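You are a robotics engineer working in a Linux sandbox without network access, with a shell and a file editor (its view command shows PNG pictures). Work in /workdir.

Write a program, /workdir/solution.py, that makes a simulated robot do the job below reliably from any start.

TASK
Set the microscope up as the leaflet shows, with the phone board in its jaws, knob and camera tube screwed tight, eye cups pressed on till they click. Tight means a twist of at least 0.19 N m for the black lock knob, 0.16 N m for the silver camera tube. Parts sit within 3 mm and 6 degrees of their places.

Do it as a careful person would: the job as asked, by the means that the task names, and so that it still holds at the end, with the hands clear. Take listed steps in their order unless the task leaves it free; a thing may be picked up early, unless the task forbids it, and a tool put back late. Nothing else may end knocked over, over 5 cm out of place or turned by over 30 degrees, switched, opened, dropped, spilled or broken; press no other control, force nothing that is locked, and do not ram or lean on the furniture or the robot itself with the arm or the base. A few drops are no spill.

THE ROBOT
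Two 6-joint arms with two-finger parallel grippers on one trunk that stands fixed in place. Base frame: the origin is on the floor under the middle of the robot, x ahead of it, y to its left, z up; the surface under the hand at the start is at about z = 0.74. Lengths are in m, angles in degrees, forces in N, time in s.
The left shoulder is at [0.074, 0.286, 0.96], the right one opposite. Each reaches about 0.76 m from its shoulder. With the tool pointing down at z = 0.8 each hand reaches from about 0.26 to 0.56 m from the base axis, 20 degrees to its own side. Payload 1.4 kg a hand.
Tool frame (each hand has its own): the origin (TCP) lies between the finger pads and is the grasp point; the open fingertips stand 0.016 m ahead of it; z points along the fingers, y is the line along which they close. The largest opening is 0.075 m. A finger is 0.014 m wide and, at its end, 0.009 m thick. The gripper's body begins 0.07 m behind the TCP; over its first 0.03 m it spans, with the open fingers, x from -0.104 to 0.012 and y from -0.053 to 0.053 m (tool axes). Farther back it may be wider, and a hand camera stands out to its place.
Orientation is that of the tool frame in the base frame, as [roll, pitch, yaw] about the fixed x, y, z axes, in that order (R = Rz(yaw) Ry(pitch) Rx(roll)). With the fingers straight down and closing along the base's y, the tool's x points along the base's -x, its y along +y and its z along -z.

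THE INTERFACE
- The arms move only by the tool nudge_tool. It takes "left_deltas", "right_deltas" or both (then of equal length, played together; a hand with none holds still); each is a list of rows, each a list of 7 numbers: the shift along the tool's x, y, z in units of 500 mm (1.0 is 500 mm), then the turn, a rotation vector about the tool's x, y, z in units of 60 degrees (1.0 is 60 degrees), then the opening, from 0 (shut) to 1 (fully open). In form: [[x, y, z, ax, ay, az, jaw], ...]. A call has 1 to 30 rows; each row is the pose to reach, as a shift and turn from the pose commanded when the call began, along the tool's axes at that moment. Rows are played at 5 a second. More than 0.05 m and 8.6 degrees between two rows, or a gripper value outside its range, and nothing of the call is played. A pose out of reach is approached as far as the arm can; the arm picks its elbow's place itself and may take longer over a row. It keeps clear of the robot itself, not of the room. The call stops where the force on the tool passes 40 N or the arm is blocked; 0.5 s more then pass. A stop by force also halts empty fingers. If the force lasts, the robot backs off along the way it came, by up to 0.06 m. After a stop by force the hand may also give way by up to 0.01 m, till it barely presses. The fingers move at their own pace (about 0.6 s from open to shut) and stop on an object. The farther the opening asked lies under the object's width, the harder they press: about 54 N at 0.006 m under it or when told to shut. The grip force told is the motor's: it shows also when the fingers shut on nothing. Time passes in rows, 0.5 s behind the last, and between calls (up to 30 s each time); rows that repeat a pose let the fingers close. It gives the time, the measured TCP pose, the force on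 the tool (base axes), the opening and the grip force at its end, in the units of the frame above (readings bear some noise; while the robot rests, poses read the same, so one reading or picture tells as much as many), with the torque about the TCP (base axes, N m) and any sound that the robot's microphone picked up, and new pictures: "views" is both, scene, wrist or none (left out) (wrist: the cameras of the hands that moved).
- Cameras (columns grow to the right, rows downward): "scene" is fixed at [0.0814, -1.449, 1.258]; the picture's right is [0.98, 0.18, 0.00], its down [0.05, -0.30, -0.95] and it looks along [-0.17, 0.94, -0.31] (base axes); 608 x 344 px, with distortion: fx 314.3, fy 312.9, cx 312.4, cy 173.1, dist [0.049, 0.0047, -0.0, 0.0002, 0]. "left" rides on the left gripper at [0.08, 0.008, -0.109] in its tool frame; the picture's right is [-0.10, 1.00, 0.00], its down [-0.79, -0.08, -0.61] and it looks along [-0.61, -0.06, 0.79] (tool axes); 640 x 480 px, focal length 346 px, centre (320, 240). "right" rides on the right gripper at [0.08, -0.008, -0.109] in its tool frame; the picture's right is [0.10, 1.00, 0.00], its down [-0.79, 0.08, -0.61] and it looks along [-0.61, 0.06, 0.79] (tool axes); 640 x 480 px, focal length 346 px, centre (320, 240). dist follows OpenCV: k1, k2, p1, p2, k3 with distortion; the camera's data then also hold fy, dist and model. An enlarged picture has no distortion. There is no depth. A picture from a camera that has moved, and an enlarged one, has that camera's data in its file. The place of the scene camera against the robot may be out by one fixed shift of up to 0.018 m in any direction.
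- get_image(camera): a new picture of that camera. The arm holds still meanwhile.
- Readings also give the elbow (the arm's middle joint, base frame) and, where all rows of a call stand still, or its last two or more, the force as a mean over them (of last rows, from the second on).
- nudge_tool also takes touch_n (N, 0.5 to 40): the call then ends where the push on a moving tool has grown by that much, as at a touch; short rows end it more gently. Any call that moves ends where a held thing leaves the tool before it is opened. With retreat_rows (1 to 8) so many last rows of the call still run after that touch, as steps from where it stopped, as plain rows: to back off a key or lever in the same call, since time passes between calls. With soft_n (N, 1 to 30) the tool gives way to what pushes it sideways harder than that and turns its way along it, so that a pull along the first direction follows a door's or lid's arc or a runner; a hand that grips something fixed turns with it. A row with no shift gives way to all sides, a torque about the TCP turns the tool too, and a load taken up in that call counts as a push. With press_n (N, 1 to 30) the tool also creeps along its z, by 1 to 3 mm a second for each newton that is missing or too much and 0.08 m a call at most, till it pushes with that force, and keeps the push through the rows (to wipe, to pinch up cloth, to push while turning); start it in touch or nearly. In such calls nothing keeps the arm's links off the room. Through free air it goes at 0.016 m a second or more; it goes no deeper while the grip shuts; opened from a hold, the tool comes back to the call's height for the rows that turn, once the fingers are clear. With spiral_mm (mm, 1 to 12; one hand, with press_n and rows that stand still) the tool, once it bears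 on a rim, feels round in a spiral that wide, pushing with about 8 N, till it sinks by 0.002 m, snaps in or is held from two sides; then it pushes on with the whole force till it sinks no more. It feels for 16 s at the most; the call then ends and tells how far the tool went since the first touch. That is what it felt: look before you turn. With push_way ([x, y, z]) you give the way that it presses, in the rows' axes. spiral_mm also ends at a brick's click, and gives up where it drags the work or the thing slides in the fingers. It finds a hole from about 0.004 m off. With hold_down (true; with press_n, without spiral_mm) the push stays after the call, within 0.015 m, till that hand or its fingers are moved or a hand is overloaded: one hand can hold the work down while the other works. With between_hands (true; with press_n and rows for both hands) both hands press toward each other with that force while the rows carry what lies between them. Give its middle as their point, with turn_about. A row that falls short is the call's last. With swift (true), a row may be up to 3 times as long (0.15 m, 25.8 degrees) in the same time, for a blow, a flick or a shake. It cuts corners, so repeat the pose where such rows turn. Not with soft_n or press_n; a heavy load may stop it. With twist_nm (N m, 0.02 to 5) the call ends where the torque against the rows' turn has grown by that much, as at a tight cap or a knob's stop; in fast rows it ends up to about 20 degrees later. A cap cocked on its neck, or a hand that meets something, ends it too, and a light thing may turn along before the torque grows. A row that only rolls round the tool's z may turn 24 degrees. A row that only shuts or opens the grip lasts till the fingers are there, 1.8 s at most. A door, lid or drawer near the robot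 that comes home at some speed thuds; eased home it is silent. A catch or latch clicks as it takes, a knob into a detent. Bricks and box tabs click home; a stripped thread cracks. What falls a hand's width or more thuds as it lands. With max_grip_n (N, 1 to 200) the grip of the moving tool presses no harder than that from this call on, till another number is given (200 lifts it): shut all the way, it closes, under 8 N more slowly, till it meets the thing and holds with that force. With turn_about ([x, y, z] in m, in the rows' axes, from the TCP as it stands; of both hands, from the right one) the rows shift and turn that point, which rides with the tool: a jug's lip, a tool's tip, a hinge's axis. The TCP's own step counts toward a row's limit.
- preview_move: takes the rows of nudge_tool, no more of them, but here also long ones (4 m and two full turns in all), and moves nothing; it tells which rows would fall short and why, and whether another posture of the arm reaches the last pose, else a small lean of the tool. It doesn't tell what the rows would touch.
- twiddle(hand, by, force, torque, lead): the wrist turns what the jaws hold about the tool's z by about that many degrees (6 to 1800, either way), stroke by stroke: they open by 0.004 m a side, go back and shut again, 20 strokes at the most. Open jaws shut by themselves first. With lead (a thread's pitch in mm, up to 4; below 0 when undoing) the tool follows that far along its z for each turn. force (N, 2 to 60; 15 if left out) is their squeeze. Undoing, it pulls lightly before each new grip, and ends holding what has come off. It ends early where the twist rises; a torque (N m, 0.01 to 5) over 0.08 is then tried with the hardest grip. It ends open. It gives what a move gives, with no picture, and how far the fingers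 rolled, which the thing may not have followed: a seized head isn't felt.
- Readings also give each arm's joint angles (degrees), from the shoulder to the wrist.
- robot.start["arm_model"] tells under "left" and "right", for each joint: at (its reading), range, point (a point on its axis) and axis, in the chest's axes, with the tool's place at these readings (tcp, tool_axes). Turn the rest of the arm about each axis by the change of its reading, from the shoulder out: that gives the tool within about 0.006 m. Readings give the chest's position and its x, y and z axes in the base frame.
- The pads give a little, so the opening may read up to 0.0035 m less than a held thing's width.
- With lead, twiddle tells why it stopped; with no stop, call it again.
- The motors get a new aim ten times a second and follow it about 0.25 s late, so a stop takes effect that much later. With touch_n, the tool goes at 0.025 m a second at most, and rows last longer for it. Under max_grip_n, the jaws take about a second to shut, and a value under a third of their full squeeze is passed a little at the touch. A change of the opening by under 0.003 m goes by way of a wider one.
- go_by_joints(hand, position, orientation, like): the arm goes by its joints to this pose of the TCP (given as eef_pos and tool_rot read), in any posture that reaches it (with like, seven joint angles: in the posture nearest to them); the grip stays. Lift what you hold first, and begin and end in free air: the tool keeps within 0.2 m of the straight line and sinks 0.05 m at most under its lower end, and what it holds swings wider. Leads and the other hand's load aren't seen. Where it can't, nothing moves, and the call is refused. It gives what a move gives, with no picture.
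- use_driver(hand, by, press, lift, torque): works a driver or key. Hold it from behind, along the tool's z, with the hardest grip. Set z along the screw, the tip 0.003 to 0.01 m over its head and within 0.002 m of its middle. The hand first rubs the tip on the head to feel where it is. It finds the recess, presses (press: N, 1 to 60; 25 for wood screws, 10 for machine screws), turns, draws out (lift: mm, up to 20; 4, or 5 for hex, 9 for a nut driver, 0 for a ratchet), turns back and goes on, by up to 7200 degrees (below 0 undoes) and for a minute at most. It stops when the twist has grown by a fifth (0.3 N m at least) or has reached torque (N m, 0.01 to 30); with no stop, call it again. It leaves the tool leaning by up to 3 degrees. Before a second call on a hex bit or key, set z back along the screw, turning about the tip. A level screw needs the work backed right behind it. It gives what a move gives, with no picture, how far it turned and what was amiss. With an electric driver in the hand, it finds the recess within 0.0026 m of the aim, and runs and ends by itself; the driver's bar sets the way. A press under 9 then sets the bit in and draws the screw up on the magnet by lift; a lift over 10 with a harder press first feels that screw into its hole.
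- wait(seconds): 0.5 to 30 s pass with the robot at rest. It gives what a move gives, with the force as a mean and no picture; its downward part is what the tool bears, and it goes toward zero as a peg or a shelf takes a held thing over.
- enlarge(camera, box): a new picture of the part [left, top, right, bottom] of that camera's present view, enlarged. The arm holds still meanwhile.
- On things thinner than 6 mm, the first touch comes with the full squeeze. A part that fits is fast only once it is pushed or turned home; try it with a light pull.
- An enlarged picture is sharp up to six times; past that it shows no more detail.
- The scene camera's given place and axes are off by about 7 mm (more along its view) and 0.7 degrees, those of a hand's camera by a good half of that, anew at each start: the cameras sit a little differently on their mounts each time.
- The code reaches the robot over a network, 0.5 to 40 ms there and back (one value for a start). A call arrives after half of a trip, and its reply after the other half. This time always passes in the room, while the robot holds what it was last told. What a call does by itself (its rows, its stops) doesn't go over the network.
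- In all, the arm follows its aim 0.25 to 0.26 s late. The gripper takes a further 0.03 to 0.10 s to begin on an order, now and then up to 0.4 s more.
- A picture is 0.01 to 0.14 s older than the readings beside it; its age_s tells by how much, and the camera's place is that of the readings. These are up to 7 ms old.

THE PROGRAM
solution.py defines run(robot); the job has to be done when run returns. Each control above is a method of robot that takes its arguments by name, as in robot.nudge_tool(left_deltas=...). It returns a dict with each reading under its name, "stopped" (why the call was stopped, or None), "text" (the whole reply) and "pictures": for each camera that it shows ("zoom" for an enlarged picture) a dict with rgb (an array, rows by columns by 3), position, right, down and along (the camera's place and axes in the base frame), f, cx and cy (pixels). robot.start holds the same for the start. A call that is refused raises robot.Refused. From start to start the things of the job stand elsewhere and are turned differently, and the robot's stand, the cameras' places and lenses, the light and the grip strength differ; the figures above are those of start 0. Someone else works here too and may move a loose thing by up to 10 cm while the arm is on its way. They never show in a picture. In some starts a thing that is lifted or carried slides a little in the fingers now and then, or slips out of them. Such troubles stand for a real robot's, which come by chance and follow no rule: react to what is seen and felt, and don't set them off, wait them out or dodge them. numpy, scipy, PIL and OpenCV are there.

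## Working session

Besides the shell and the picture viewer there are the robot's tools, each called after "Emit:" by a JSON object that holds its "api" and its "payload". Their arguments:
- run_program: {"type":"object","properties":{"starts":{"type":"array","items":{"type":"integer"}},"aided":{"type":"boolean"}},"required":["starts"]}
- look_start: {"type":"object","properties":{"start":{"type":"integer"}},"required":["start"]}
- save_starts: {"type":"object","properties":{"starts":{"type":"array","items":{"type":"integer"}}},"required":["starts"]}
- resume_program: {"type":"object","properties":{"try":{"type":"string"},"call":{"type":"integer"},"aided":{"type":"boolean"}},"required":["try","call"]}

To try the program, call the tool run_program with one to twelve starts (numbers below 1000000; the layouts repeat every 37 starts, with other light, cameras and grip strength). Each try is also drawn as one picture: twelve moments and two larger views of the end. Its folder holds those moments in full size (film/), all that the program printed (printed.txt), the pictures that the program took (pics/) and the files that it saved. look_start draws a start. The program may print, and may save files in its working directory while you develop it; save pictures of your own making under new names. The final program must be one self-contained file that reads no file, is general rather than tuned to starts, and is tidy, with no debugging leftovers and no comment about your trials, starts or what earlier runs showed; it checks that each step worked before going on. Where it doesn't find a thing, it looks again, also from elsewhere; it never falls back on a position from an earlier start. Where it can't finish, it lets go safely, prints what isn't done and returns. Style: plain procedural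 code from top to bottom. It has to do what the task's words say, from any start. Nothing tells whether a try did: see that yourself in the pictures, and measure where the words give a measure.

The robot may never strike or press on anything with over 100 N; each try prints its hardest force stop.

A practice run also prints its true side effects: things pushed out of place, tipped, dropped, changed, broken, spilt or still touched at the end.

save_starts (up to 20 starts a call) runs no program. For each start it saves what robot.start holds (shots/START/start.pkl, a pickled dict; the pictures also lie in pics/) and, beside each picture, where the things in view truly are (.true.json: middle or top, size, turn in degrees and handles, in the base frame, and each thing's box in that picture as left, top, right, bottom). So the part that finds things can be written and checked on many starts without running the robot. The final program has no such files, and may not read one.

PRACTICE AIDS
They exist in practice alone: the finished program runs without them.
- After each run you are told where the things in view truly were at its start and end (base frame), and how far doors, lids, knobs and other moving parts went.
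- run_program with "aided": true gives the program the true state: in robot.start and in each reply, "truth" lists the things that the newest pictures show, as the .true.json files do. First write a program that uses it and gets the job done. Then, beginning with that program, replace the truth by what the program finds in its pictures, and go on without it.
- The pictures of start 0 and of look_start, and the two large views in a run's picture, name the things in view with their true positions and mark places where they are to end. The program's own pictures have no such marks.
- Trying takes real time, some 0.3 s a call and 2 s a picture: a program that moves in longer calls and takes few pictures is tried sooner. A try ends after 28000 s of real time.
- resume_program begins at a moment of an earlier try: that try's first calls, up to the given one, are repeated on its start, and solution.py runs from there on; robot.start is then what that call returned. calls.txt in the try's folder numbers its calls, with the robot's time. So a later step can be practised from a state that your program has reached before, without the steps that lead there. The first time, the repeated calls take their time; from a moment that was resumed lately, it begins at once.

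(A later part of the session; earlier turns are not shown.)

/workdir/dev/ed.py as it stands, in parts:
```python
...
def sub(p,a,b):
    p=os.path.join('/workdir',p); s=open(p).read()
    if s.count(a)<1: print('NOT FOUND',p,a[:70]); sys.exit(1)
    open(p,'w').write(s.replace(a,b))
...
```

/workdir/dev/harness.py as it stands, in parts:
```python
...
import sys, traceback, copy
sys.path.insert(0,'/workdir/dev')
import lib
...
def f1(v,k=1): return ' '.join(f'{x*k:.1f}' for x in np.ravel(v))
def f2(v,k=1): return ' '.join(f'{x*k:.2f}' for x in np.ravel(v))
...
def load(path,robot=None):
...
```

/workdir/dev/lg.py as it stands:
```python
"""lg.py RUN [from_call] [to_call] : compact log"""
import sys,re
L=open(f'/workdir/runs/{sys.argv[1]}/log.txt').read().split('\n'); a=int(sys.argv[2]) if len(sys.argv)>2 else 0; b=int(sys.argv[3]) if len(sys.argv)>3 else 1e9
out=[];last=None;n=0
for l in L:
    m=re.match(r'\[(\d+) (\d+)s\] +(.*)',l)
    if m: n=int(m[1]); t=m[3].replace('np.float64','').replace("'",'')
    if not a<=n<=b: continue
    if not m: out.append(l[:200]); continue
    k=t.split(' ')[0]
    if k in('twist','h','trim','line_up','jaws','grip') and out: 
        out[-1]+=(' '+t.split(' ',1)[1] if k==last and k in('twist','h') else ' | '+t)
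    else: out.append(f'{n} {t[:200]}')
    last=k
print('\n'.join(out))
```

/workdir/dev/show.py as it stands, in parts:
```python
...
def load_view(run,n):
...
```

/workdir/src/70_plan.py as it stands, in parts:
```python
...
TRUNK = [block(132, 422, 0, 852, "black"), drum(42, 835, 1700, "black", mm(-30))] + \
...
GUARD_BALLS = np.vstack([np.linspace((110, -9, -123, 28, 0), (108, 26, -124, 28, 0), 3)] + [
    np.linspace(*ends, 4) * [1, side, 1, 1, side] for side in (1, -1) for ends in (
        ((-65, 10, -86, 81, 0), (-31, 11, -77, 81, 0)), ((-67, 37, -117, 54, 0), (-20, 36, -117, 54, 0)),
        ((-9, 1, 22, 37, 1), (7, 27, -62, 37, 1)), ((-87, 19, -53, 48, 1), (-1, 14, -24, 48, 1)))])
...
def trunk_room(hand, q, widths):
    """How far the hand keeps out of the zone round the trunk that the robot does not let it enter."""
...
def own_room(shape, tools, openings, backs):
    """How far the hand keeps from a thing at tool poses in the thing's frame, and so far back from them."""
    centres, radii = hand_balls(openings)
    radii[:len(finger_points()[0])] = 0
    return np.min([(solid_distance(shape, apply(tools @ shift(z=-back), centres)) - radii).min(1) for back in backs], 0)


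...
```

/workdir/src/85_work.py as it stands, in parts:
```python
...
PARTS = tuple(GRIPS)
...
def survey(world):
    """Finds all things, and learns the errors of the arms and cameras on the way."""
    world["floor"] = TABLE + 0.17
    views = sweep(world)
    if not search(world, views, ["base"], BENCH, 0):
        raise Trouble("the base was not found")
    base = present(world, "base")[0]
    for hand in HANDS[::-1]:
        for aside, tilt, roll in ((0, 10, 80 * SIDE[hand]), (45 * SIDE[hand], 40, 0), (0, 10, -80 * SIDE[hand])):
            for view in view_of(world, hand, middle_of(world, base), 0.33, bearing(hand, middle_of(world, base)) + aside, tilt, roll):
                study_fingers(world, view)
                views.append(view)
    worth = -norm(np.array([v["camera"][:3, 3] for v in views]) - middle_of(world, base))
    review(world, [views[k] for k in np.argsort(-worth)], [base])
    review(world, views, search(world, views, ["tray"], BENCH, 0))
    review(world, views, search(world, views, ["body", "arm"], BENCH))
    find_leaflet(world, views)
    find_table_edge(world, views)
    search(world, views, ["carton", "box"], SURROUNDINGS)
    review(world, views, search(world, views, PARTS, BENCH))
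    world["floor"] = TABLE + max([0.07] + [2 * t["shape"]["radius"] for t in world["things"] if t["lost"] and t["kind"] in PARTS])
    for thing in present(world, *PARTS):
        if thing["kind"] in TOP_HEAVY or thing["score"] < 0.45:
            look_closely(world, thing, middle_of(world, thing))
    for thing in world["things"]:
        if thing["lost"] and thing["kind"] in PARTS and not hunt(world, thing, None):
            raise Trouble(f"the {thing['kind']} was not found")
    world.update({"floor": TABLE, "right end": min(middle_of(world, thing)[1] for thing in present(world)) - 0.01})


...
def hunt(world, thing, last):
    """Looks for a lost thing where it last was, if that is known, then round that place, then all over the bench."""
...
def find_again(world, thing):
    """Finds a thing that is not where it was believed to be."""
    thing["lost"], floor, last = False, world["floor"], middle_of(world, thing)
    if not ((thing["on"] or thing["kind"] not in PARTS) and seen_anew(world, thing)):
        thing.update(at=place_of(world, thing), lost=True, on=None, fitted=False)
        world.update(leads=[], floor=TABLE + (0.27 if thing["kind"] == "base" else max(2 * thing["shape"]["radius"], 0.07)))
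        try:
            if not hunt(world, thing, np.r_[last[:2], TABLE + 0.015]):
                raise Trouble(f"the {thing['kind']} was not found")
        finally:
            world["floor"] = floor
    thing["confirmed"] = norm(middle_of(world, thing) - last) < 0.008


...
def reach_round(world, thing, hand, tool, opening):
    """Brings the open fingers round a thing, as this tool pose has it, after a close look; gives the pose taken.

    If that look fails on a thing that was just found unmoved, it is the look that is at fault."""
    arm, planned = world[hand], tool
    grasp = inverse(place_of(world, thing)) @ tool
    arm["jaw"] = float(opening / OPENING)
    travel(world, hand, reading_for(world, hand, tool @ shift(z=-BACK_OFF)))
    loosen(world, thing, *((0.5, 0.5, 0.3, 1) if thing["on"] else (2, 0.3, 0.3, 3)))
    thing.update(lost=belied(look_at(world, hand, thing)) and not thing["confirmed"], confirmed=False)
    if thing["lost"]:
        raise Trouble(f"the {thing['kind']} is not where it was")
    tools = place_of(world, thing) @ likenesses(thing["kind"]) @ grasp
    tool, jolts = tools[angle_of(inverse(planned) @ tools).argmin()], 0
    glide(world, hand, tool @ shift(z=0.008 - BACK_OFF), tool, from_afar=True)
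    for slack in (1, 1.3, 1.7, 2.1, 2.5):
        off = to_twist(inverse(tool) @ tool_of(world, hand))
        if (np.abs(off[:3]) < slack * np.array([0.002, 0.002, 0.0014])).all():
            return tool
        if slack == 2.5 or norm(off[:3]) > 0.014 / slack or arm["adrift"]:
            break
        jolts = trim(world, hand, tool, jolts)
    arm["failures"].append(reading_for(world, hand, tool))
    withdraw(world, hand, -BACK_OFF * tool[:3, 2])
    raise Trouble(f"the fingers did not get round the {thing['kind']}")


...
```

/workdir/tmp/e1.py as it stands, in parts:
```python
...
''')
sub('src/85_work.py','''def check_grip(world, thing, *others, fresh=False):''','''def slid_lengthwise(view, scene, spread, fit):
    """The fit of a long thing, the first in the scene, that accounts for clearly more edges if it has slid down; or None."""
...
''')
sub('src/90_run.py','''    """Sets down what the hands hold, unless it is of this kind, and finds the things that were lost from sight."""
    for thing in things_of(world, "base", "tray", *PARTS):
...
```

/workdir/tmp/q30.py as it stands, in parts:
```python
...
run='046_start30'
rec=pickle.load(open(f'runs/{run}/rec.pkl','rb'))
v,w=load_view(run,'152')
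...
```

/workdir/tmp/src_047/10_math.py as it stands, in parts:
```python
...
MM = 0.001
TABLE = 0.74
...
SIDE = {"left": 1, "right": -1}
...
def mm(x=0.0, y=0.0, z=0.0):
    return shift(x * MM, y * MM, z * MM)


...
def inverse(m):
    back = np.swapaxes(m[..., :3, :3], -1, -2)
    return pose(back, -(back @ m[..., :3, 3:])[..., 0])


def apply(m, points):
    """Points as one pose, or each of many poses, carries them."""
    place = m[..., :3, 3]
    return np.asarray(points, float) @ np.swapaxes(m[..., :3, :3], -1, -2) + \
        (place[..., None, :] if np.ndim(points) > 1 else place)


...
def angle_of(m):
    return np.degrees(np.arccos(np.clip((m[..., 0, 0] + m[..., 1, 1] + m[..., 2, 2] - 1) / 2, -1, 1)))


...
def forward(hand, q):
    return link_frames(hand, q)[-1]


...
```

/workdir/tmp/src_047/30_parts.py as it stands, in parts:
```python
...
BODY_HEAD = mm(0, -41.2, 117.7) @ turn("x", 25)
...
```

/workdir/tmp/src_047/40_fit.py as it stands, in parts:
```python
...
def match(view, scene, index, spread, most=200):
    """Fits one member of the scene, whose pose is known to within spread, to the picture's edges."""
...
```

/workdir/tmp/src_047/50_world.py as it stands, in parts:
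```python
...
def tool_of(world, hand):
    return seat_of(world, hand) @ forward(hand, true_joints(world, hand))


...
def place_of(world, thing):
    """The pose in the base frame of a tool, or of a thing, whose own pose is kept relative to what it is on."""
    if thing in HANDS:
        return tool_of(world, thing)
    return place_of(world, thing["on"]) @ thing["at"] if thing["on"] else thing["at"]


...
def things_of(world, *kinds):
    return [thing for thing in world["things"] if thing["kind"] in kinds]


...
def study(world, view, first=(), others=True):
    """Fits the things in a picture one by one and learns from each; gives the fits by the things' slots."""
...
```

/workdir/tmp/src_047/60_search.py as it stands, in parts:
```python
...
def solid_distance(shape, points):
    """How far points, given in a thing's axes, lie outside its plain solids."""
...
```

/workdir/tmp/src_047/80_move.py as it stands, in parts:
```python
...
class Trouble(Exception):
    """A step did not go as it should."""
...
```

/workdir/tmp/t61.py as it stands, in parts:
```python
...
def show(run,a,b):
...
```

View /workdir/tmp/a.png

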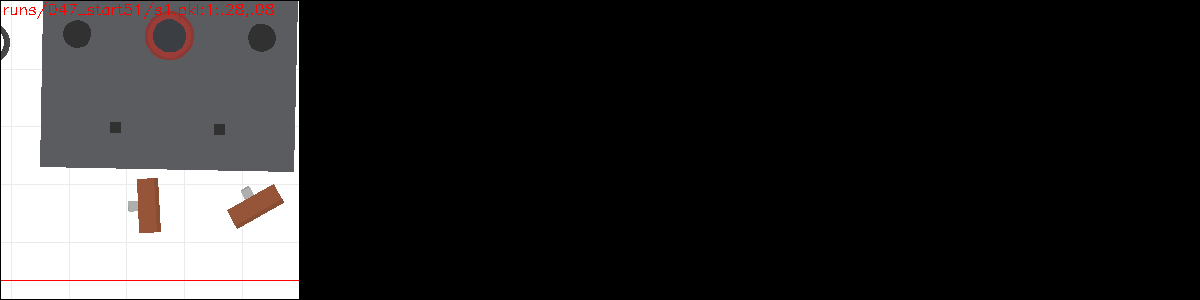

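```bash
cd /workdir; python dev/lg.py 047_start49 | grep -v -E "^[0-9]+ look (base|tray|None)" | grep -v -E "look $" | awk '/STATE s2 /{exit} 1' | grep -E "FOUND|guesses|STATE|FAILED|MOVE jaw|PRINT|SOUND" | cut -c1-150 | sed -n 8,70p; python - <<'E'
import json,glob
for f in glob.glob(f'/workdir/shots/12/pics/*scene*.true.json'):
    d=json.load(open(f)); d=d if isinstance(d,list) else d.get('things',d)
    for t in d:
        if any(k in t.get('name','') for k in('cup','jaw')): print({k:v for k,v in t.items() if k!='box'})
E
```

```text
53 FOUND knob 647.6 -293.9 749.0 tilt 0
53 FOUND jaw 593.4 189.7 753.5 tilt 0
53 FOUND sleeve 557.2 -256.7 764.0 tilt 0
53 FOUND cup 525.7 430.2 747.5 tilt 0
53 FOUND board 320.3 -395.4 754.0 tilt 0
53 FOUND eyepiece 327.8 431.3 766.0 tilt 0
53 FOUND camera 421.7 231.5 773.0 tilt 0
53 FOUND column 680.6 301.8 817.0 tilt 0
53 FOUND tube 412.2 474.3 757.0 tilt 0
53 FOUND eyepiece 341.5 -31.1 766.0 tilt 0
53 FOUND lamp 620.0 419.8 749.0 tilt 90
53 FOUND lamp 587.1 290.0 749.0 tilt 90
53 FOUND jaw 417.8 394.3 753.5 tilt 0
59 guesses jaw 3 3 0.66/1 0.36/20 0.35/18 0.30/3 0.26/98
59 FOUND jaw 594.6 190.8 753.5 tilt 0
65 guesses lamp 3 3 0.62/90 0.30/89 0.30/90 0.28/90 0.23/69
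65 FOUND lamp 619.5 419.8 749.0 tilt 90
71 guesses jaw 3 3 0.57/1 0.45*/9 0.42*/5 0.14/0 0.12*/9
71 FOUND jaw 417.6 393.9 753.5 tilt 0
77 guesses lamp 3 3 0.65/91 0.43/91 0.38/91 0.36/90 0.35/69
77 FOUND lamp 587.9 291.3 749.0 tilt 91
111 guesses cup 2 16  | grip (0.89, slid, 0.3) | grip (0.79, slid, 0.4)
147 guesses cup 2 16 
147 FAILED survey the cup was not found
147 STATE s0 missing []
163 STATE s1 after plate
163 MOVE jaw (left, (3.45), 594.2 191.2 rest 0, tilt, 45, 19.4 53.2 84.3 12.9 123.3 47.3)
172 MOVE jaw (left, (0.89), goal, tilt, 45, 40.7 70.2 44.6 34.8 122.5 46.7) | grip (0.69, slid, 0.6)
186 MOVE jaw (left, (2.34), 417.5 392.6 rest 0, tilt, 30, -23.0 39.4 102.1 47.2 59.8 -98.6)
193 MOVE jaw (left, (1.09), goal, tilt, 31, 44.1 66.2 47.2 49.7 113.3 55.6) | grip (0.91, slid, 1.1)
254 PRINT Trying again: the jaw did not go in.
260 MOVE jaw (left, (5.19), 326.9 40.3 rest 43, tilt, 13, 30.9 47.2 93.1 48.7 76.9 64.8) | grip (0.91, slid, 2.9)
268 MOVE jaw (right, (2.27), 327.9 39.4 rest 43, tilt, 6, 48.2 66.3 52.2 69.1 86.3 18.6)
277 MOVE jaw (right, (0.31), goal, tilt, 37, 30.9 39.0 103.1 4.9 100.8 16.6) | grip (0.82, slid, 0.3)
{'name': 'brown board jaw', 'centre': [0.409, 0.391, 0.759], 'size': [0.02, 0.046, 0.027], 'yaw': 102.0, 'tilt': 0, 'foot_top_z': [0.746, 0.773]}
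{'name': 'brown board jaw', 'centre': [0.585, 0.188, 0.753], 'size': [0.02, 0.046, 0.027], 'yaw': 33.0, 'tilt': 0, 'foot_top_z': [0.74, 0.767]}
{'name': 'rubber eye cup', 'centre': [0.413, 0.394, 0.747], 'size': [0.034, 0.034, 0.015], 'yaw': -65.0, 'tilt': 0, 'foot_top_z': [0.74, 0.755]}
```

```bash
cd /workdir; sed -n 215,419p src/60_search.py
```

```text
    step = max(2.0, np.ptp(corners, axis=0).max() / 26)
    pixels = np.stack(np.meshgrid(*map(np.arange, corners.min(0) - 4 * step, corners.max(0) + 5 * step, [step] * 2)), -1)
    rays = rays_of(view, pixels)
    depth, paint = (v.reshape(rays.shape[:2]) for v in cast([(shape, at)], rays.reshape(-1, 3))[:2])
    spots, inside = half_pixels(view, *np.moveaxis(rays, -1, 0)), np.isfinite(depth)
    clear = view["depth"].take(spots) > np.minimum(depth, apply(at, shape["middle"])[2] + 9 * inside) - 0.005
    near, far = (cv2.dilate(np.uint8(inside), None, iterations=n) for n in (1, 3))
    ring = spots[(far > near) & clear & ~view["known"].take(spots)]
    spilt = view["paints"][shape["main"]].take(ring) / 255 @ (1 - view["paints"][PAINT["silver"]].take(ring) / 255) / (len(ring) + 20)
    weights = (inside & clear) * (0.1 + (cv2.erode(np.uint8(paint), None) == cv2.dilate(np.uint8(paint), None)))
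    own = (view["paints"].take(paint * view["depth"].size + spots) * weights).sum() / 255 / (weights.sum() + 0.5)
    return own * (1 - spilt) ** 2, (inside & clear).sum() / (inside.sum() + 1)


def shading_match(view, shape, at):
    """For a thing of one colour at this pose in the camera's axes: how well its upper faces are the bright ones."""
    corners = project(view, apply(at, shape["points"]))
    pixels = np.stack(np.meshgrid(*map(np.arange, np.floor(corners.min(0)), corners.max(0) + 1)), -1)
    depth, paint, normal, _ = cast([(shape, at)], rays_of(view, pixels).reshape(-1, 3))
    inner = cv2.erode(np.uint8((paint == shape["main"]) & np.isfinite(depth)).reshape(pixels.shape[:2]), None, iterations=2) > 0
    if inner.sum() < 30:
        return 0.7
    upward = cv2.GaussianBlur(np.float32(normal @ view["camera"][2, :3]).reshape(inner.shape), (0, 0), 1.1)
    a, b = (v[inner] - v[inner].mean() for v in (upward, sample(view["tones"], pixels)[..., 0]))
    return np.clip(0.4 + 0.8 * (a @ b) / (norm(a) * norm(b) + 1e-6), 0.4, 1.1)


def judge(world, views, kind, at, others, sizes, count):
    """Fits a supposed thing to its best pictures in turn; gives a score of up to 1 and the fitted pose."""
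    shape = shape_of(kind)
    worth = view_worth(views, apply(at, shape["middle"])[None], shape["radius"])[:, 0]
    spread, shake = upright_spread(shape, at, *sizes), upright_spread(shape, at, 1.5, 1.5, 0.4, 0.4)
    total, weight = 0.0, 0.12
    for k in np.argsort(-worth)[:min(count, (worth > 0.3).sum())]:
        view = views[k]
        scene = scene_of(world, view, others)
        fit = match(view, [(shape, inverse(view["camera"]) @ at)] + scene, 0, spread + shake, 80)
        if fit:
            colours, seen = colour_match(view, shape, fit["at"])
            colours *= shading_match(view, shape, fit["at"]) if kind == "jaw" else 1
            total += fit["fit"] * colours * np.exp(-max(fit["surprise"] - 2.5, 0) / 4) * seen ** 2
            weight += seen ** 2
            if believable(fit):
                at = at @ from_twist(spread @ np.linalg.solve(spread + shake, fit["moved"]))
                spread = spread - spread @ np.linalg.solve(np.eye(6) + fit["information"] @ (spread + shake), fit["information"]) @ spread
            if weight > 1 and total < 0.15 * weight:
                break
    return total / weight, at


def solid_distance(shape, points):
    """How far points, given in a thing's axes, lie outside its plain solids."""
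    flat, least = np.float32(points.reshape(-1, 3).T), np.float32(np.inf)
    for at, form, half, low, high in shape["solids"]:
        x, y, z = np.float32(at[:3, :3].T) @ flat - np.float32(at[:3, 3] @ at[:3, :3] + [0, 0, (low + high) / 2])[:, None]
        x, y = (np.abs(x) - float(half[0]), np.abs(y) - float(half[1])) if form == "square" else (np.sqrt(x * x + y * y) - float(half[0]), -1)
        z = np.abs(z) - float(high - low) / 2
        outside = np.sqrt(np.maximum(x, 0) ** 2 + np.maximum(y, np.float32(0)) ** 2 + np.maximum(z, 0) ** 2)
        least = np.minimum(least, outside + np.minimum(np.maximum(np.maximum(x, y), z), 0))
    return least.reshape(points.shape[:-1])


def overlap(world, shape, at, thing):
    """The share of either of two things' surfaces that lies in the other."""
    between = inverse(place_of(world, thing)) @ at
    if norm(apply(between, shape["middle"]) - thing["shape"]["middle"]) > shape["radius"] + thing["shape"]["radius"]:
        return 0.0
    return max((solid_distance(thing["shape"], apply(between, shape["skin"])) < 0.001).mean(),
               (solid_distance(shape, apply(inverse(between), thing["shape"]["skin"])) < 0.001).mean())


def unclaimed(world, kind, at):
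    """Whether no known thing is where this one would be; the tray and the base may hold a part of it."""
    return all(overlap(world, shape_of(kind), at, thing) < (0.45 if thing["kind"] in ("tray", "base", "stand") else 0.12)
               for thing in present(world))


def settle(world, thing, guess, fitted, across):
    """Enters a found thing; one that is much as a resting guess has it is taken to be at that guess's height."""
    shape = thing["shape"]
    rise = np.inf if guess is None else (apply(fitted, shape["middle"]) - apply(guess, shape["middle"]))[2]
    resting = abs(rise) < 0.003 + 0.04 * shape["radius"] or thing["kind"] not in GRIPS
    if resting and guess[2, 2] > 0.999 and fitted[2, 2] > 0.99:
        middle = apply(fitted, shape["middle"]) - rise * UP
        at, sizes = pose(None, middle) @ turn("z", heading(fitted)) @ shift(*-shape["middle"]), (across, 0.4, 0.3, 5)
    elif resting and angle_between(guess[2, :3], fitted[2, :3]) < 6:
        at, sizes = shift(z=-rise) @ fitted, (across, 0.8, 2.5, 5)
    else:
        at, sizes = fitted, (across, 2.5, 5, 5)
    put_thing(world, thing, at, upright_spread(shape, at, *sizes))
    lowest = apply(at, shape["points"])[:, 2].min()
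    thing["sunk"] = max(floor_at(world, at[None, :3, 3])[0] - lowest, 0.0) * (thing["kind"] in GRIPS and at[2, 2] > 0.98)
    if thing["kind"] == "board" and abs(lowest - TABLE - STAND_HEIGHT * MM) < 0.002:
        stand = next(t for t in world["things"] if t["kind"] == "stand")
        put_thing(world, stand, at @ mm(z=-STAND_HEIGHT), spread_of(0.1, 0.1, 0.1, 0.1))


def guesses_for(world, views, kind, region, care):
    """How a thing may lie in a region: for each way a score, the resting pose that was tried if any, and the fitted pose.

    With care 0 one picture will do, with 2 any part may have fallen over, and with 3 it may lean on something."""
    rests = rest_poses(kind)[0] if kind in TOP_HEAVY or (care > 1 and kind in GRIPS) else [shift(*-shape_of(kind)["middle"][:2])]
    rests, known, guesses = rests + [mm(z=STAND_HEIGHT)] * (kind == "board"), present(world), []
    poses = candidates(world, views, kind, region, rests, 4 + 4 * (len(rests) > 2), 3 if care else 1)
    for guess in poses:
        score, fitted = judge(world, views, kind, guess, known, *(((3, 1.5, 4, 6), 4) if care else ((12, 12, 4, 6), 1)))
        guesses.append((score * (1 if guess[2, 2] > 0.999 or kind in TOP_HEAVY else 0.85), guess, fitted if care else guess))
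    if care > 2 and kind in GRIPS and max([score for score, _, _ in guesses], default=1) < 0.6:
        for guess in leaning_candidates(world, views, kind, np.array(poses + [fitted for _, _, fitted in guesses])):
            score, fitted = judge(world, views, kind, guess, known, (3, 3, 6, 6), 4)
            guesses.append((0.85 * score, None, fitted))
    return guesses


def search(world, views, kinds, region, care=1):
    """Looks for the missing things of these kinds in the pictures, the surest first; gives those that it found.

    Places that looked a little like a thing are kept as leads."""
    found, wanted = [], [t for t in world["things"] if t["lost"] and t["kind"] in kinds and not t["on"]]
    for _ in range(3):
        missing = dict.fromkeys(t["kind"] for t in wanted if t["lost"])
        if not missing or not views:
            break
        before = len(found)
        for view in views:
            add_known(world, view, present(world))
        guesses = [(*guess, kind) for kind in missing for guess in guesses_for(world, views, kind, region, care)]
        for score, guess, fitted, kind in sorted(guesses, key=lambda g: -g[0]):
            thing = next((t for t in wanted if t["lost"] and t["kind"] == kind), None)
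            enough = 0.15 if kind in BYSTANDERS else 0.3 if care < 3 else 0.4 if kind in PALE else 0.25
            if thing and score > enough and unclaimed(world, kind, fitted):
                settle(world, thing, guess, fitted, 4 if care else 25)
                thing["score"] = score
                found.append(thing)
            if care < 3 and score > 0.06:
                world["leads"].append((score, kind, fitted))
        if len(found) == before or care > 2:
            break
    return found


def find_leaflet(world, views):
    """Finds the leaflet, which stands at the back facing the robot, by the pattern of its panels."""
    ink = np.float32([list(row) for row in LEAFLET_INK.split()])
    cells = apply(SHEET, np.stack(np.meshgrid(np.arange(-202.5, 210, 15), np.arange(114.5, -148, -15), 0), -1).reshape(-1, 3) * MM)
    for view in views:
        add_known(world, view, present(world))
        light = np.log(cv2.pyrDown(view["rgb"]).min(2) + np.float32(20))
        view["ink"] = cv2.GaussianBlur(np.minimum(cv2.blur(cv2.dilate(light, np.ones((21, 21))), (15, 15)) - light, 1.1), (0, 0), 1.8)

    def likeness(spots, every):
        poses, due = shift(spots[:, 0], spots[:, 1], TABLE) @ turn("z", spots[:, 2]), ink.ravel()[::every]
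        total = np.zeros(len(spots))
        for view in views:
            local = np.float32(inverse(view["camera"]) @ poses)
            some = np.flatnonzero((local[:, 2, 3] > 0.15) & (norm(local[:, :2, 3]) < 1.2 * local[:, 2, 3]))
            x, y, z = np.moveaxis(local[some, :3, :3] @ np.float32(cells[::every].T) + local[some, :3, 3:], 1, 0)
            pixels = half_pixels(view, x, y, z)
            seen, dark = np.float32(view["depth"].take(pixels) > z), view["ink"].take(pixels)
            count = seen.sum(1, keepdims=True) + 1e-3
            a, b = ((v - (v * seen).sum(1, keepdims=True) / count) * seen for v in (dark, due))
            total[some] += np.maximum((a * b).sum(1) / (norm(a) * norm(b) + 1e-3), 0) ** 4 * count[:, 0] * every / ink.size
        return total

    def grid(*axes):
        return np.stack(np.meshgrid(*axes), -1).reshape(-1, 3)

    spots = grid(np.arange(0.48, 0.86, 0.014), np.arange(-0.45, 0.3, 0.016), np.arange(-102, -77, 6))
    for every, kept, size in ((3, 12, 0.5), (1, 1, 0.2)):
        spots = (spots[np.argsort(-likeness(spots, every))[:kept], None] + grid(*[(-1, 0, 1)] * 3) * [0.014, 0.016, 6] * size).reshape(-1, 3)
    scores = likeness(spots, 1)
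    if scores.max() > 0.4:
        x, y, yaw = spots[scores.argmax()]
        leaflet = next(t for t in world["things"] if t["kind"] == "leaflet")
        put_thing(world, leaflet, shift(x, y, TABLE) @ turn("z", yaw), spread_of(3, 0.1, 0.1, 1))


def find_table_edge(world, views):
    """Finds the table's near edge, the longest straight step from dark to light: its x at y = 0, and its slope."""
    xs, ys = np.arange(0, 0.42, 0.004), np.arange(-0.6, 0.6, 0.02)
    cells, steps, counts = np.stack(np.meshgrid(xs, ys, TABLE), -1)[:, :, 0], 0.0, 0.5
    for view in views:
        add_known(world, view, present(world))
        x, y, z = np.moveaxis(apply(inverse(view["camera"]), cells), -1, 0)
        pixels = half_pixels(view, x, y, z)
        light = np.log(cv2.pyrDown(view["rgb"]).min(2) + np.float32(20)).take(pixels)
        seen = (view["depth"].take(pixels) > z) & (z > 0.05)
        seen = seen[:, 2:] & seen[:, :-2]
        steps, counts = steps + seen * np.clip(light[:, 2:] - light[:, :-2], -0.15, 0.15), counts + seen
    lines = np.stack(np.meshgrid(np.arange(0.05, 0.4, 0.002), np.arange(-0.2, 0.2, 0.005)), -1).reshape(-1, 2)
    columns = np.clip(np.round((lines[:, :1] + lines[:, 1:] * ys) / 0.004).astype(int) - 1, 0, len(xs) - 3)
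    world["edge"] = lines[(steps / counts)[np.arange(len(ys)), columns].sum(1).argmax()]


def review(world, views, things):
    """Learns from earlier pictures where these things are, and then places those pictures' cameras anew."""
    now = {hand: world[hand]["read"] for hand in HANDS}
    for view in views:
        note_joints(world, view["hand"], view["q"])
        study(world, view, things, others=False)
    for view in views:
        note_joints(world, view["hand"], view["q"])
        view["camera"] = camera_of(world, view["hand"])
    for hand in HANDS:
        note_joints(world, hand, now[hand])
```

```bash
cd /workdir; python - <<'E'
import sys; sys.path.insert(0,'dev')
from ed import *
sub('src/85_work.py','''    """Finds all things, and learns the errors of the arms and cameras on the way."""''',
'''    """Finds the things, and learns the errors of the arms and cameras on the way.

    A part that is not found may be under another one, so it is looked for again when its turn comes."""''')
sub('src/85_work.py','''        if thing["lost"] and thing["kind"] in PARTS and not hunt(world, thing, None):
            raise Trouble(f"the {thing['kind']} was not found")
''','''        if thing["lost"] and thing["kind"] in PARTS and not hunt(world, thing, None):
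            thing["score"] = 0.0
''')
sub('src/85_work.py','''    """Finds a thing that is not where it was believed to be."""''','''    """Finds a thing that is not where it was believed to be; one with no score has no last place."""''')
sub('src/85_work.py','''            if not hunt(world, thing, np.r_[last[:2], TABLE + 0.015]):
                raise''','''            if not hunt(world, thing, np.r_[last[:2], TABLE + 0.015] if thing["score"] else None):
                thing["score"] = 0.0
                raise''')
sub('src/90_run.py','''        if thing["lost"]:
            find_again(world, thing)


def do_step''','''        if thing["lost"] and thing["score"]:
            find_again(world, thing)


def do_step''')
E
python dev/lg.py 047_start40 | awk '/STATE s8 /{f=1} /STATE s9 /{f=0} f' | grep -v -E "look $" | head -42 | cut -c1-170
```

```text
435 STATE s8 after knob
435 MOVE body (right, (7.97), 583.8 -103.6 rest 0, tilt, 25, 19.3 63.4 44.6 56.1 71.0 -66.8)
438 look body 0.58/0.4 [-0.4 -0.0 -0.5 | -0.1 0.1 0.5]
439 follow 37.0 off(world) -2.1 0.2 -1.8 ang 0.3 F -8.7 -2.7 0.1 | trim 0.1 0.6 -1.7 jolt 0.0 | jaws 58.7 57.2 | jaws 70.2 0.1
443 follow 45.0 off(world) 0.6 -0.1 -0.6 ang 0.3 F 7.9 2.0 0.5
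443 PRINT Trying again: the fingers did not close on the body as they should.
443 FIND AGAIN body
449 guesses body 3 3 0.47/0 0.38*/1 0.12*/64 0.10/60 0.06*/24
449 FOUND body 584.8 -105.8 802.0 tilt 0
449 look body 0.62/0.8 [-0.4 -2.3 -0.5 | -0.3 0.1 -0.3]
449 look body 0.52/0.8 [-0.6 1.9 0.0 | 0.1 0.0 0.2]
449 look body 0.60/0.9 [-0.8 1.9 -0.6 | 0.1 0.1 0.2]
449 MOVE body (right, (7.37), 584.3 -104.4 rest 0, tilt, 24, 19.7 66.0 41.0 57.8 71.1 -66.4)
451 look body 0.59/0.6 [-1.0 -0.6 0.1 | -0.1 0.0 0.0]
452 follow 37.0 off(world) -1.3 -1.0 -2.0 ang 0.4 F -8.6 -2.8 0.4 | jaws 58.1 58.9 | jaws 71.3 0.0
455 follow 45.0 off(world) 0.5 -0.5 -0.6 ang 0.3 F 8.6 3.2 0.4
455 PRINT Trying again: the fingers did not close on the body as they should.
455 FIND AGAIN body
461 guesses body 3 3 0.48/0 0.41*/0 0.08*/60 0.08/60 0.05*/80
461 FOUND body 585.0 -105.4 802.0 tilt 0
461 look body 0.61/0.7 [0.0 -2.4 -0.6 | -0.2 0.0 -0.4]
461 look body 0.54/0.8 [-0.9 1.6 -0.1 | 0.1 0.0 0.1]
461 look body 0.59/0.6 [-0.9 0.8 -0.7 | 0.0 0.1 0.1]
461 MOVE body (right, (7.13), 584.9 -104.6 rest 0, tilt, 20, 22.3 65.5 42.0 56.1 80.7 -61.4)
464 look body 0.55/0.5 [-1.2 -0.5 -0.1 | -0.1 0.0 0.0]
465 follow 37.0 off(world) -1.2 -1.4 -2.1 ang 0.5 F -9.5 -3.8 -0.3 | jaws 58.6 60.0 | jaws 70.7 0.1
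468 follow 45.0 off(world) 0.5 -0.3 -0.4 ang 0.2 F 6.8 2.1 -0.4
468 PRINT Trying again: the fingers did not close on the body as they should.
468 FIND AGAIN body
474 guesses body 3 3 0.51/0 0.44*/0 0.12*/17 0.09/60 0.08*/57
474 FOUND body 591.5 -105.2 802.0 tilt 0
474 look body 0.63/0.9 [-1.1 -0.1 -1.1 | -0.2 0.2 -0.1]
474 look body 0.53/0.3 [0.4 -0.5 -0.2 | -0.0 -0.0 -0.0]
474 look body 0.61/0.7 [-0.9 -0.9 -0.6 | -0.1 0.1 0.1]
474 MOVE body (right, (7.78), 591.4 -103.6 rest 0, tilt, 26, 20.4 61.0 51.1 47.6 74.7 -62.8)
477 look body 0.56/0.7 [-1.0 -1.7 -0.0 | -0.1 0.1 -0.1]
478 follow 37.0 off(world) -1.5 -2.1 -2.6 ang 0.5 F -9.3 -3.7 -0.1 | trim 2.5 -1.6 0.4 jolt 0.0 | jaws 58.9 57.3 | jaws 70.7 0.1
482 follow 45.0 off(world) 0.6 0.7 -0.8 ang 0.2 F 8.4 0.9 0.6
482 PRINT Trying again: the fingers did not close on the body as they should.
482 FIND AGAIN body
488 guesses body 3 3 0.46/0 0.39*/0 0.12*/67 0.09/60 0.07*/13
488 FOUND body 593.1 -105.9 802.0 tilt 0
```

```bash
cd /workdir; python dev/lg.py 047_start52 | awk '/STATE s4 /{f=1} /STATE s5 /{f=0} f' | grep -v -E "look $" | head -42 | cut -c1-190
```

```text
301 STATE s4 after lamp
301 MOVE sleeve (right, (1.15), 535.3 -125.2 rest 0, tilt, 45, 28.7 47.3 91.9 13.8 127.0 51.6)
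301 MOVE knob (right, (1.15), 464.5 -183.7 rest 0, tilt, 0, 20.8 50.1 84.0 46.3 89.2 -57.9)
301 MOVE body (right, (0.46), 415.4 -319.2 rest 0, tilt, 0, -5.9 38.2 93.3 49.1 89.8 17.8)
301 MOVE camera (left, (0.49), 246.4 47.8 rest 0, tilt, 22, 51.5 17.1 134.2 8.9 76.7 -31.7)
301 MOVE eyepiece (right, (0.8), 461.3 -0.5 rest 0, tilt, 14, 36.5 57.8 62.2 49.1 98.3 39.8)
301 MOVE column (right, (2.8), 179.7 131.4 rest 0, tilt, 22, 60.6 50.0 63.7 72.7 67.0 74.9)
303 look column 0.60/0.7 [-1.2 0.5 0.3 | 0.1 0.0 -0.5]
304 SHORT ar as the arm can: row 14 (row 14: the arm would meet the robots body; short by 0.005 m and 0.0 degrees)
304 follow 37.0 off(world) 3.3 1.0 6.0 ang 0.3 F 2.1 0.0 1.5
305 follow 45.0 off(world) -6.3 -2.5 -14.5 ang 2.3 F -4.7 -7.0 -1.4
305 PRINT Trying again: the fingers did not get round the column.
305 MOVE column (right, (6.32), 178.9 132.0 rest 0, tilt, 37, 56.9 60.4 61.1 72.9 53.4 68.2)
308 look column 0.58/0.9 [1.0 -0.3 -0.4 | -0.0 0.1 0.3]
309 SHORT ar as the arm can: row 15 (row 15: the arm would meet the robots body; short by 0.004 m and 0.0 degrees)
309 follow 37.0 off(world) 3.3 -0.5 1.6 ang 0.4 F 5.2 5.4 -1.1
310 follow 45.0 off(world) -4.2 2.6 7.1 ang 0.7 F -6.0 -6.1 -0.8
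310 PRINT Trying again: the fingers did not get round the column.
310 MOVE column (left, (5.65), 179.7 131.6 rest 0, tilt, 23, 41.1 19.5 116.0 65.0 79.3 25.5)
316 look column 0.62/0.8 [-0.8 -0.0 0.2 | -0.2 -0.1 0.2]
317 SHORT r as the arm can: row 13 (row 13: the arm would meet the robots body; short by 0.004 m and 0.0 degrees)
317 follow 37.0 off(world) 2.8 -1.1 5.7 ang 0.5 F 0.5 -0.2 2.0
318 follow 45.0 off(world) -4.2 -0.2 -6.1 ang 1.4 F -4.0 2.7 -0.5
318 PRINT Trying again: the fingers did not get round the column.
318 MOVE column (left, (6.92), 179.2 131.9 rest 0, tilt, 23, 60.1 -20.0 145.4 37.7 105.2 44.7)
321 look column 0.71/1.0 [-1.7 0.0 -0.3 | 0.2 -0.0 0.0]
322 SHORT r as the arm can: row 12 (row 12: the arm would meet the robots body; short by 0.006 m and 0.0 degrees)
322 follow 37.0 off(world) -4.3 0.3 9.0 ang 0.5 F -1.1 -1.0 2.4
323 follow 45.0 off(world) -1.3 3.3 -6.0 ang 1.4 F 1.1 -0.3 -2.6
323 PRINT Trying again: the fingers did not get round the column.
323 MOVE column (left, (8.99), 177.5 132.3 rest 0, tilt, 38, 38.5 32.6 106.4 76.4 74.8 20.2)
326 look column 0.59/1.3 [2.3 0.7 -0.1 | -0.1 0.1 -0.5]
327 follow 37.0 off(world) 0.0 -0.1 0.5 ang 0.1 F 3.2 -1.5 -2.0 | jaws 23.8 50.8
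329 follow 30.0 off(world) 2.4 -1.4 -2.1 ang 0.8 F 0.3 0.7 -4.7 | grip (0.63, slid, 4.4) | grip (0.56, slid, 9.6) | grip (0.49, slid, 11.5) | grip (0.26, slid, 3.5)
330 look column 0.63/1.3 [-7.6 -0.3 0.8 | -0.2 2.4 -0.0]
330 MOVE column (left, (3.9), 485.0 396.7 rest 0, tilt, 35, -31.1 40.3 88.5 52.1 54.6 88.9) | grip (0.67, slid, 1.4) | grip (0.69, slid, 4.7) | grip (0.49, slid, 5.4) | grip (0.31, slid, 9.4
332 look column 0.63/2.1 [6.0 0.1 -1.8 | 0.0 -2.3 0.0]
333 follow 23.0 off(world) 2.0 0.2 5.3 ang 0.2 F -0.4 1.7 3.1 | jaws 34.6 0.0
335 follow 45.0 off(world) -0.2 -0.5 -0.7 ang 0.5 F 0.1 -1.2 -2.4
336 look column 0.72/1.1 [0.0 -0.5 0.6 | -0.5 0.2 0.4]
336 MOVE column (left, (0.45), 487.7 396.8 rest 0, tilt, 23, -15.4 36.9 82.4 54.0 68.2 -73.3)
339 look column 0.65/0.7 [-0.2 1.0 -0.4 | 0.2 0.1 -0.1]
```

```bash
cd /workdir; cat > tmp/short.py <<'E'
import sys,glob,re; sys.path.insert(0,'/workdir/dev')
from harness import *
for d in sorted(glob.glob('runs/04[5-7]_start*')):
    if not os.path.exists(d+'/rec.pkl'): continue
    rec={r[0]:r for r in pickle.load(open(d+'/rec.pkl','rb'))}
    for l in open(d+'/log.txt'):
        m=re.match(r'\[(\d+) .*SHORT (.*)',l)
        if m and int(m[1]) in rec:
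            r=rec[int(m[1])]; hand=r[1]; q=np.array([r[2][-1],r[3]]); w=r[7]
            tools=forward(hand,q); c=GUARD_BALLS[:,:3]*MM+w*np.outer(GUARD_BALLS[:,4],[0,.5,0])
            D=[solid_distance({"solids":[p["solid"]]},apply(tools[0],c*[1,SIDE[hand],1]))-GUARD_BALLS[:,3]*MM for p in TRUNK]
            i,j=np.unravel_index(np.argmin(D),(4,len(c)))
            print(d[5:],m[1],hand,'room aim/read',f1(trunk_room(hand,q,w),1e3),'piece',i,'ball',j,GUARD_BALLS[j].round(),'w',f1(w,1e3),'tcp',f1(tools[0][:3,3],1e3),m[2][m[2].find('(row'):][:90])
E
python tmp/short.py; sed -n '/^def body_pieces/,/^def tube/p' src/30_parts.py; R=047 python dev/sh.py -m 40:438 40:451 40:477; python dev/lg.py 047_start40 488 600 | grep -E "MOVE body|jaws" | cut -c1-170 | tail -14
```

```text
046_start25 86 right room aim/read 22.9 30.0 piece 0 ball 6 [-31.  11. -77.  81.   0.] w 0.0 tcp 209.8 -272.1 810.5 (row 20: the arm would meet the robot's body; short by 0.003 m and 1.0 degrees)
046_start29 740 left room aim/read -5.9 11.0 piece 0 ball 11 [-9.  1. 22. 37.  1.] w 57.7 tcp 176.4 91.1 791.9 (row 9: the arm would meet the robot's body; short by 0.004 m and 0.0 degrees)
046_start29 748 right room aim/read -2.7 10.0 piece 0 ball 27 [-9. -1. 22. 37. -1.] w 58.1 tcp 168.5 86.9 783.8 (row 12: the arm would meet the robot's body; short by 0.004 m and 0.0 degrees)
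046_start30 437 left room aim/read 11.9 19.8 piece 0 ball 18 [ -1.  14. -24.  48.   1.] w 0.1 tcp 189.4 208.4 811.2 (row 22: the arm would meet the robot's body; short by 0.01 m and 7.0 degrees)
047_start35 107 right room aim/read 6.8 16.3 piece 0 ball 22 [-31. -11. -77.  81.  -0.] w 0.2 tcp 217.8 -385.3 806.2 (row 22: the arm would meet the robot's body; short by 0.004 m and 1.0 degrees)
047_start52 146 left room aim/read 9.1 13.5 piece 0 ball 18 [ -1.  14. -24.  48.   1.] w 35.9 tcp 220.3 421.3 809.4 (row 13: the arm would meet the robot's body; short by 0.009 m and 3.0 degrees)
047_start52 304 right room aim/read -1.2 9.3 piece 0 ball 11 [-9.  1. 22. 37.  1.] w 39.5 tcp 174.8 131.1 866.3 (row 14: the arm would meet the robot's body; short by 0.005 m and 0.0 degrees)
047_start52 309 right room aim/read 2.3 7.6 piece 0 ball 11 [-9.  1. 22. 37.  1.] w 39.5 tcp 183.6 135.0 850.8 (row 15: the arm would meet the robot's body; short by 0.004 m and 0.0 degrees)
047_start52 317 left room aim/read 0.6 8.3 piece 0 ball 27 [-9. -1. 22. 37. -1.] w 39.9 tcp 175.1 127.5 866.9 (row 13: the arm would meet the robot's body; short by 0.004 m and 0.0 degrees)
047_start52 322 left room aim/read -2.3 9.4 piece 0 ball 34 [ -1. -14. -24.  48.  -1.] w 39.9 tcp 170.6 131.0 868.1 (row 12: the arm would meet the robot's body; short by 0.006 m and 0.0 degrees)
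def body_pieces():
    head = BODY_HEAD
    pieces = [drum(27, 0, 46, "black", bevel=1.5, sides=36),
              prism([(0, 0, 44), (28, 37, 44), (28, 37, 84.4), (23.4, 32.4, 89), (0, 0, 89)], "yellow", mm(0, 3), corner=10.3),
              block(8, 8, 44.8, 53, "yellow", mm(0, 44)), block(46, 15.8, -40.7, -23.5, "yellow", head, corner=15.2),
              drum(12.3, 89, 95.5, "yellow", mm(0, 20)), drum(12.3, 95.5, 97.5, "silver", mm(0, 20)),
              patch(9, 9, 97.5, "black", mm(0, 20), sides=24)]
    for s in (1, -1):
        pieces.append(lathe([(12, -23.5), (15.1, -23.5), (15.1, 0), (13.7, 0), (12, -2), (12, -23.5)],
                            ["steel"] * 4 + ["black"], head @ mm(s * 30)))
        pieces.append(patch(4, 22.2, 28, "blue", mm(0, 3.5, 61.1) @ turn("y", 90 * s)))
    return pieces


def tube_pieces():
513 MOVE body (left, (16.37), 597.9 -109.6 rest 0, tilt, 45, 32.4 70.9 36.9 30.8 64.7 -39.9)
519 follow 37.0 off(world) 0.1 1.5 0.4 ang 0.3 F -8.3 6.5 -0.5 | jaws 59.2 59.7 | jaws 66.9 0.0
531 MOVE body (left, (16.55), 598.0 -109.4 rest 0, tilt, 45, 32.3 71.2 36.1 31.5 64.5 -40.3)
537 follow 37.0 off(world) -0.0 1.4 -0.2 ang 0.4 F -8.9 5.7 1.0 | jaws 58.9 59.5 | jaws 66.8 0.1
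549 MOVE body (left, (12.48), 597.7 -109.4 rest 0, tilt, 45, 31.7 70.7 36.2 31.5 65.6 -27.1)
555 follow 37.0 off(world) -1.5 0.2 0.3 ang 0.2 F -7.4 5.5 0.1 | jaws 55.7 60.1
558 MOVE body (left, (6.36), 409.3 477.7 rest 0, tilt, 45, -44.7 41.9 88.4 62.9 47.6 -111.3) | grip (0.61, slid, 0.5)
562 follow 23.0 off(world) 1.2 -0.4 3.4 ang 0.5 F -0.2 1.3 0.3 | jaws 66.6 0.1
565 MOVE body (left, (1.28), 411.6 477.7 rest 0, tilt, 16, -27.7 34.5 97.8 46.6 107.2 92.5)
569 follow 37.0 off(world) -0.0 0.8 -1.2 ang 0.2 F 0.9 0.0 1.2 | jaws 55.9 59.4
572 MOVE body (left, (0.43), goal, tilt, 15, 48.9 43.4 60.8 62.9 102.0 47.8) | grip (0.55, slid, 0.2) | grip (0.56, slid, 0.2)
579 follow 36.8 off(world) 0.0 -1.2 6.0 ang 0.5 F 1.0 -3.6 3.9 | h 0.0 | jaws 67.0 0.1
585 follow 37.0 off(world) -0.5 -0.6 -0.4 ang 0.3 F 0.9 -0.3 2.2 | jaws 32.1 59.9
593 follow 8.5 off(world) -1.2 1.2 5.5 ang 0.4 F 4.0 -3.4 6.3 | h -0.5 -0.5 -0.5 | jaws 44.9 0.0
```

View /workdir/tmp/a.png

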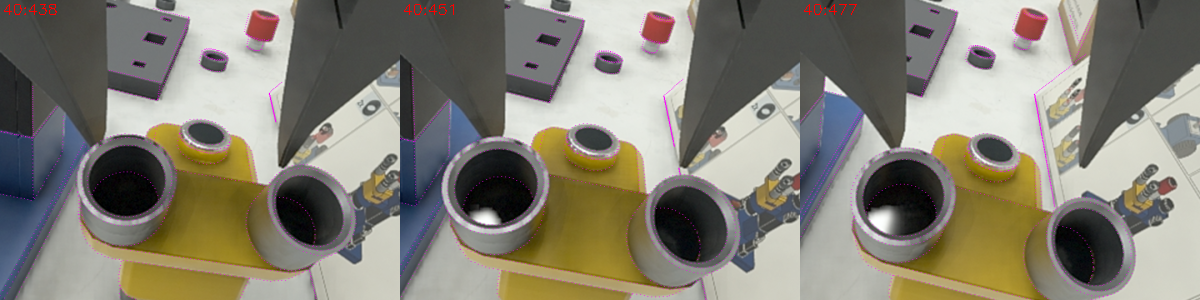

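```bash
cd /workdir; cat > tmp/b40.py <<'E'
import sys,glob,re; sys.path.insert(0,'/workdir/dev')
from harness import *
import show
run='047_start40'
rec={r[0]:r for r in pickle.load(open(f'runs/{run}/rec.pkl','rb'))}
for n in (438,451,464,477,518,536,554,568):
    try: v,w=show.load_view(run,str(n))
    except Exception as e: print(n,e); continue
    body=things_of(w,'body')[0]; study(w,v,[body]); hand=v['hand']
    k=next(k for k in range(n+1,n+6) if rec[k][7]<.0605)
    w[hand]['read']=rec[k-1][3]; a=inverse(place_of(w,body))@tool_of(w,hand)
    w[hand]['read']=rec[k][3]; b=inverse(place_of(w,body))@tool_of(w,hand)
    print(n,hand,'w',f1(rec[k][7],1e3),'tcp',f1(a[:3,3],1e3),'z',f2(a[:3,2]),'y',f2(a[:3,1]),'x',f2(a[:3,0]),'| moved',f1(b[:3,3]-a[:3,3],1e3),f1(angle_of(inverse(a)@b)),'room',[f1(own_room(body['shape'],(a@mm(x=dx,z=dz))[None],np.array([.059]),[0]),1e3) for dx,dz in((0,0),(2,0),(0,2))])
print(BODY_HEAD.round(3))
E
python tmp/b40.py; sed -n '/^def finger_pieces/,/^def palm/p' src/30_parts.py src/35_kinds.py | head -24
```

```text
438 right w 58.7 tcp -1.9 5.5 80.4 z 0.19 0.37 -0.91 y -0.98 0.08 -0.18 x -0.00 -0.92 -0.38 | moved -3.2 -1.1 2.6 0.8 room ['-1.1', '-1.1', '-0.7']
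451 right w 58.1 tcp -2.9 8.0 74.8 z 0.17 0.37 -0.91 y -0.99 0.04 -0.16 x 0.02 -0.93 -0.37 | moved -1.5 -0.3 1.9 0.9 room ['-2.1', '-2.1', '-1.8']
464 right w 58.6 tcp -3.3 7.2 74.4 z 0.22 0.25 -0.94 y -0.97 0.07 -0.21 x -0.01 -0.97 -0.26 | moved -0.5 0.5 4.9 0.3 room ['-2.9', '-2.9', '-2.5']
477 right w 58.9 tcp -0.3 6.4 80.8 z 0.24 0.37 -0.89 y -0.97 0.03 -0.25 x 0.07 -0.93 -0.37 | moved -4.8 -0.5 3.4 1.2 room ['-3.0', '-3.2', '-3.5']
518 left w 59.2 tcp 0.7 32.6 80.8 z -0.04 -0.70 -0.71 y 0.97 -0.20 0.14 x 0.24 0.68 -0.69 | moved -0.2 0.2 -0.2 0.7 room ['-0.7', '-1.2', '-0.9']
536 left w 58.9 tcp 0.7 32.5 80.3 z -0.04 -0.70 -0.71 y 0.97 -0.19 0.14 x 0.24 0.68 -0.69 | moved -0.3 0.4 -0.6 0.5 room ['-0.7', '-1.2', '-0.8']
554 left w 55.7 tcp -1.2 37.8 84.5 z 0.00 -0.71 -0.71 y 1.00 0.00 0.00 x -0.00 0.71 -0.71 | moved 1.1 -0.8 -0.2 0.2 room ['0.9', '1.0', '0.9']
568 left w 55.9 tcp 0.3 10.6 70.7 z 0.00 0.26 -0.97 y -1.00 -0.00 -0.00 x 0.00 -0.97 -0.26 | moved -0.0 0.1 -0.2 0.1 room ['1.8', '1.8', '1.8']
[[ 1.     0.     0.     0.   ]
 [ 0.     0.906 -0.423 -0.041]
 [ 0.     0.423  0.906  0.118]
 [ 0.     0.     0.     1.   ]]
def finger_pieces(width):
    """The two fingers at this opening, in the tool's frame."""
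    pieces = []
    for s in (1, -1):
        rings = []
        for z, back, thick in FINGER:
            inner = width / MM / 2 + 0.0377 * (12.5 - z)
            ring = [(6.2, inner + thick, z), (back, inner + thick, z), (back, inner, z), (6.2, inner, z)]
            rings.append([(x, s * y, z) for x, y, z in ring[::s]])
        pieces.append(loft([[np.mean(rings[0], 0)] * 4] + rings + [[np.mean(rings[-1], 0)] * 4], "hand"))
    return pieces


def palm_pieces():
```

```bash
cd /workdir; python dev/why.py runs/047_start40/s8.pkl:8 runs/047_start40/s4.pkl:8 | grep -E "body|stop 0"; python dev/lg.py 047_start40 | grep -E "ASIDE|MOVE body" | head -5 | cut -c1-140; python dev/top.py runs/047_start40/s8.pkl:8:.56,-.1; for r in runs/04[67]_start*; do s=${r#runs/}; python dev/lg.py $s | grep -E "MOVE (body|arm|column)" | grep -v goal | awk -v s=$s '{p=$5; gsub(/[(),]/,"",p); if ($4=="None"|| p+0>4.5) printf "%s %s %s %s; ", s,$1,$3,p}'; done
```

```text
body 583.9 -104.9 802.4 tilt 0.1 yaw 3.7 base 402.9 -53.3 -89.7
  stop 0 left 75 ok:29 lim:10 arm:4 arm+knob:8 column+arm+knob:9 column+sleeve+arm+knob:15
  stop 0 right 185 ok:35 lim:10 knob:5 arm+knob:35 lim+knob:3 column+arm+knob:63
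body 582.4 -104.6 802.4 tilt 0.1 yaw 5.9 base 402.9 -53.6 -89.4
  stop 0 left 129 ok:111 lim:18
  stop 0 right 199 ok:178 lim:21
264 MOVE body (right, (7.89), 582.3 -103.3 rest 0, tilt, 25, 19.7 65.0 42.7 56.9 70.4 -65.2)
264 PUT ASIDE body
264 MOVE body (right, (8.12), 582.3 -103.3 rest 0, tilt, 31, 19.3 63.3 46.5 53.3 62.9 -71.5)
435 MOVE body (right, (7.97), 583.8 -103.6 rest 0, tilt, 25, 19.3 63.4 44.6 56.1 71.0 -66.8)
449 MOVE body (right, (7.37), 584.3 -104.4 rest 0, tilt, 24, 19.7 66.0 41.0 57.8 71.1 -66.4)
046_start21 331 body 8.33; 046_start21 440 arm ; 046_start21 440 arm 21.93; 046_start21 454 arm 13.67; 046_start21 461 arm 7.24; 046_start21 609 body 6.53; 046_start22 332 body 5.3; 046_start22 363 arm ; 046_start22 363 arm 17.75; 046_start22 383 arm 9.64; 046_start22 508 body 5.3; 046_start23 278 body 6.33; 046_start23 278 body 5.96; 046_start23 466 body 6.74; 046_start23 479 body 10.42; 046_start23 488 body 4.79; 046_start25 344 body 5.13; 046_start25 496 body 5.13; 046_start26 267 body 5.11; 046_start26 426 body 5.11; 046_start29 454 column 4.61; 046_start29 460 column 4.73; 046_start29 466 column 4.79; 046_start29 473 column 4.95; 046_start30 436 column ; 046_start30 436 column ; 046_start30 450 column ; 046_start30 450 column ; 046_start30 450 column ; 046_start30 450 column ; 046_start30 450 column ; 046_start30 450 column ; 046_start30 450 column ; 046_start30 450 column ; 047_start33 422 body 5.15; 047_start33 469 arm 5.61; 047_start33 599 body 5.15; 047_start33 606 body 4.8; 047_start34 319 column 5.45; 047_start34 328 column 4.71; 047_start36 471 body 5.33; 047_start36 505 arm 5.27; 047_start36 629 body 5.32; 047_start36 637 body 4.81; 047_start39 278 body 5.09; 047_start39 433 body 5.09; 047_start40 264 body 7.89; 047_start40 264 body 8.12; 047_start40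 435 body 7.97; 047_start40 449 body 7.37; 047_start40 461 body 7.13; 047_start40 474 body 7.78; 047_start40 488 body 7.84; 047_start40 500 body 7.98; 047_start40 513 body 16.37; 047_start40 531 body 16.55; 047_start40 549 body 12.48; 047_start40 558 body 6.36; 047_start49 450 body 8.5; 047_start49 450 column 5.5; 047_start49 628 body 8.66; 047_start49 637 body 8.32; 047_start49 643 body 5.81; 047_start49 658 body 5.79; 047_start49 677 body 6.52; 047_start50 256 body 5.07; 047_start50 424 body 5.07; 047_start52 305 column 6.32; 047_start52 310 column 5.65; 047_start52 318 column 6.92; 047_start52 323 column 8.99; 
```

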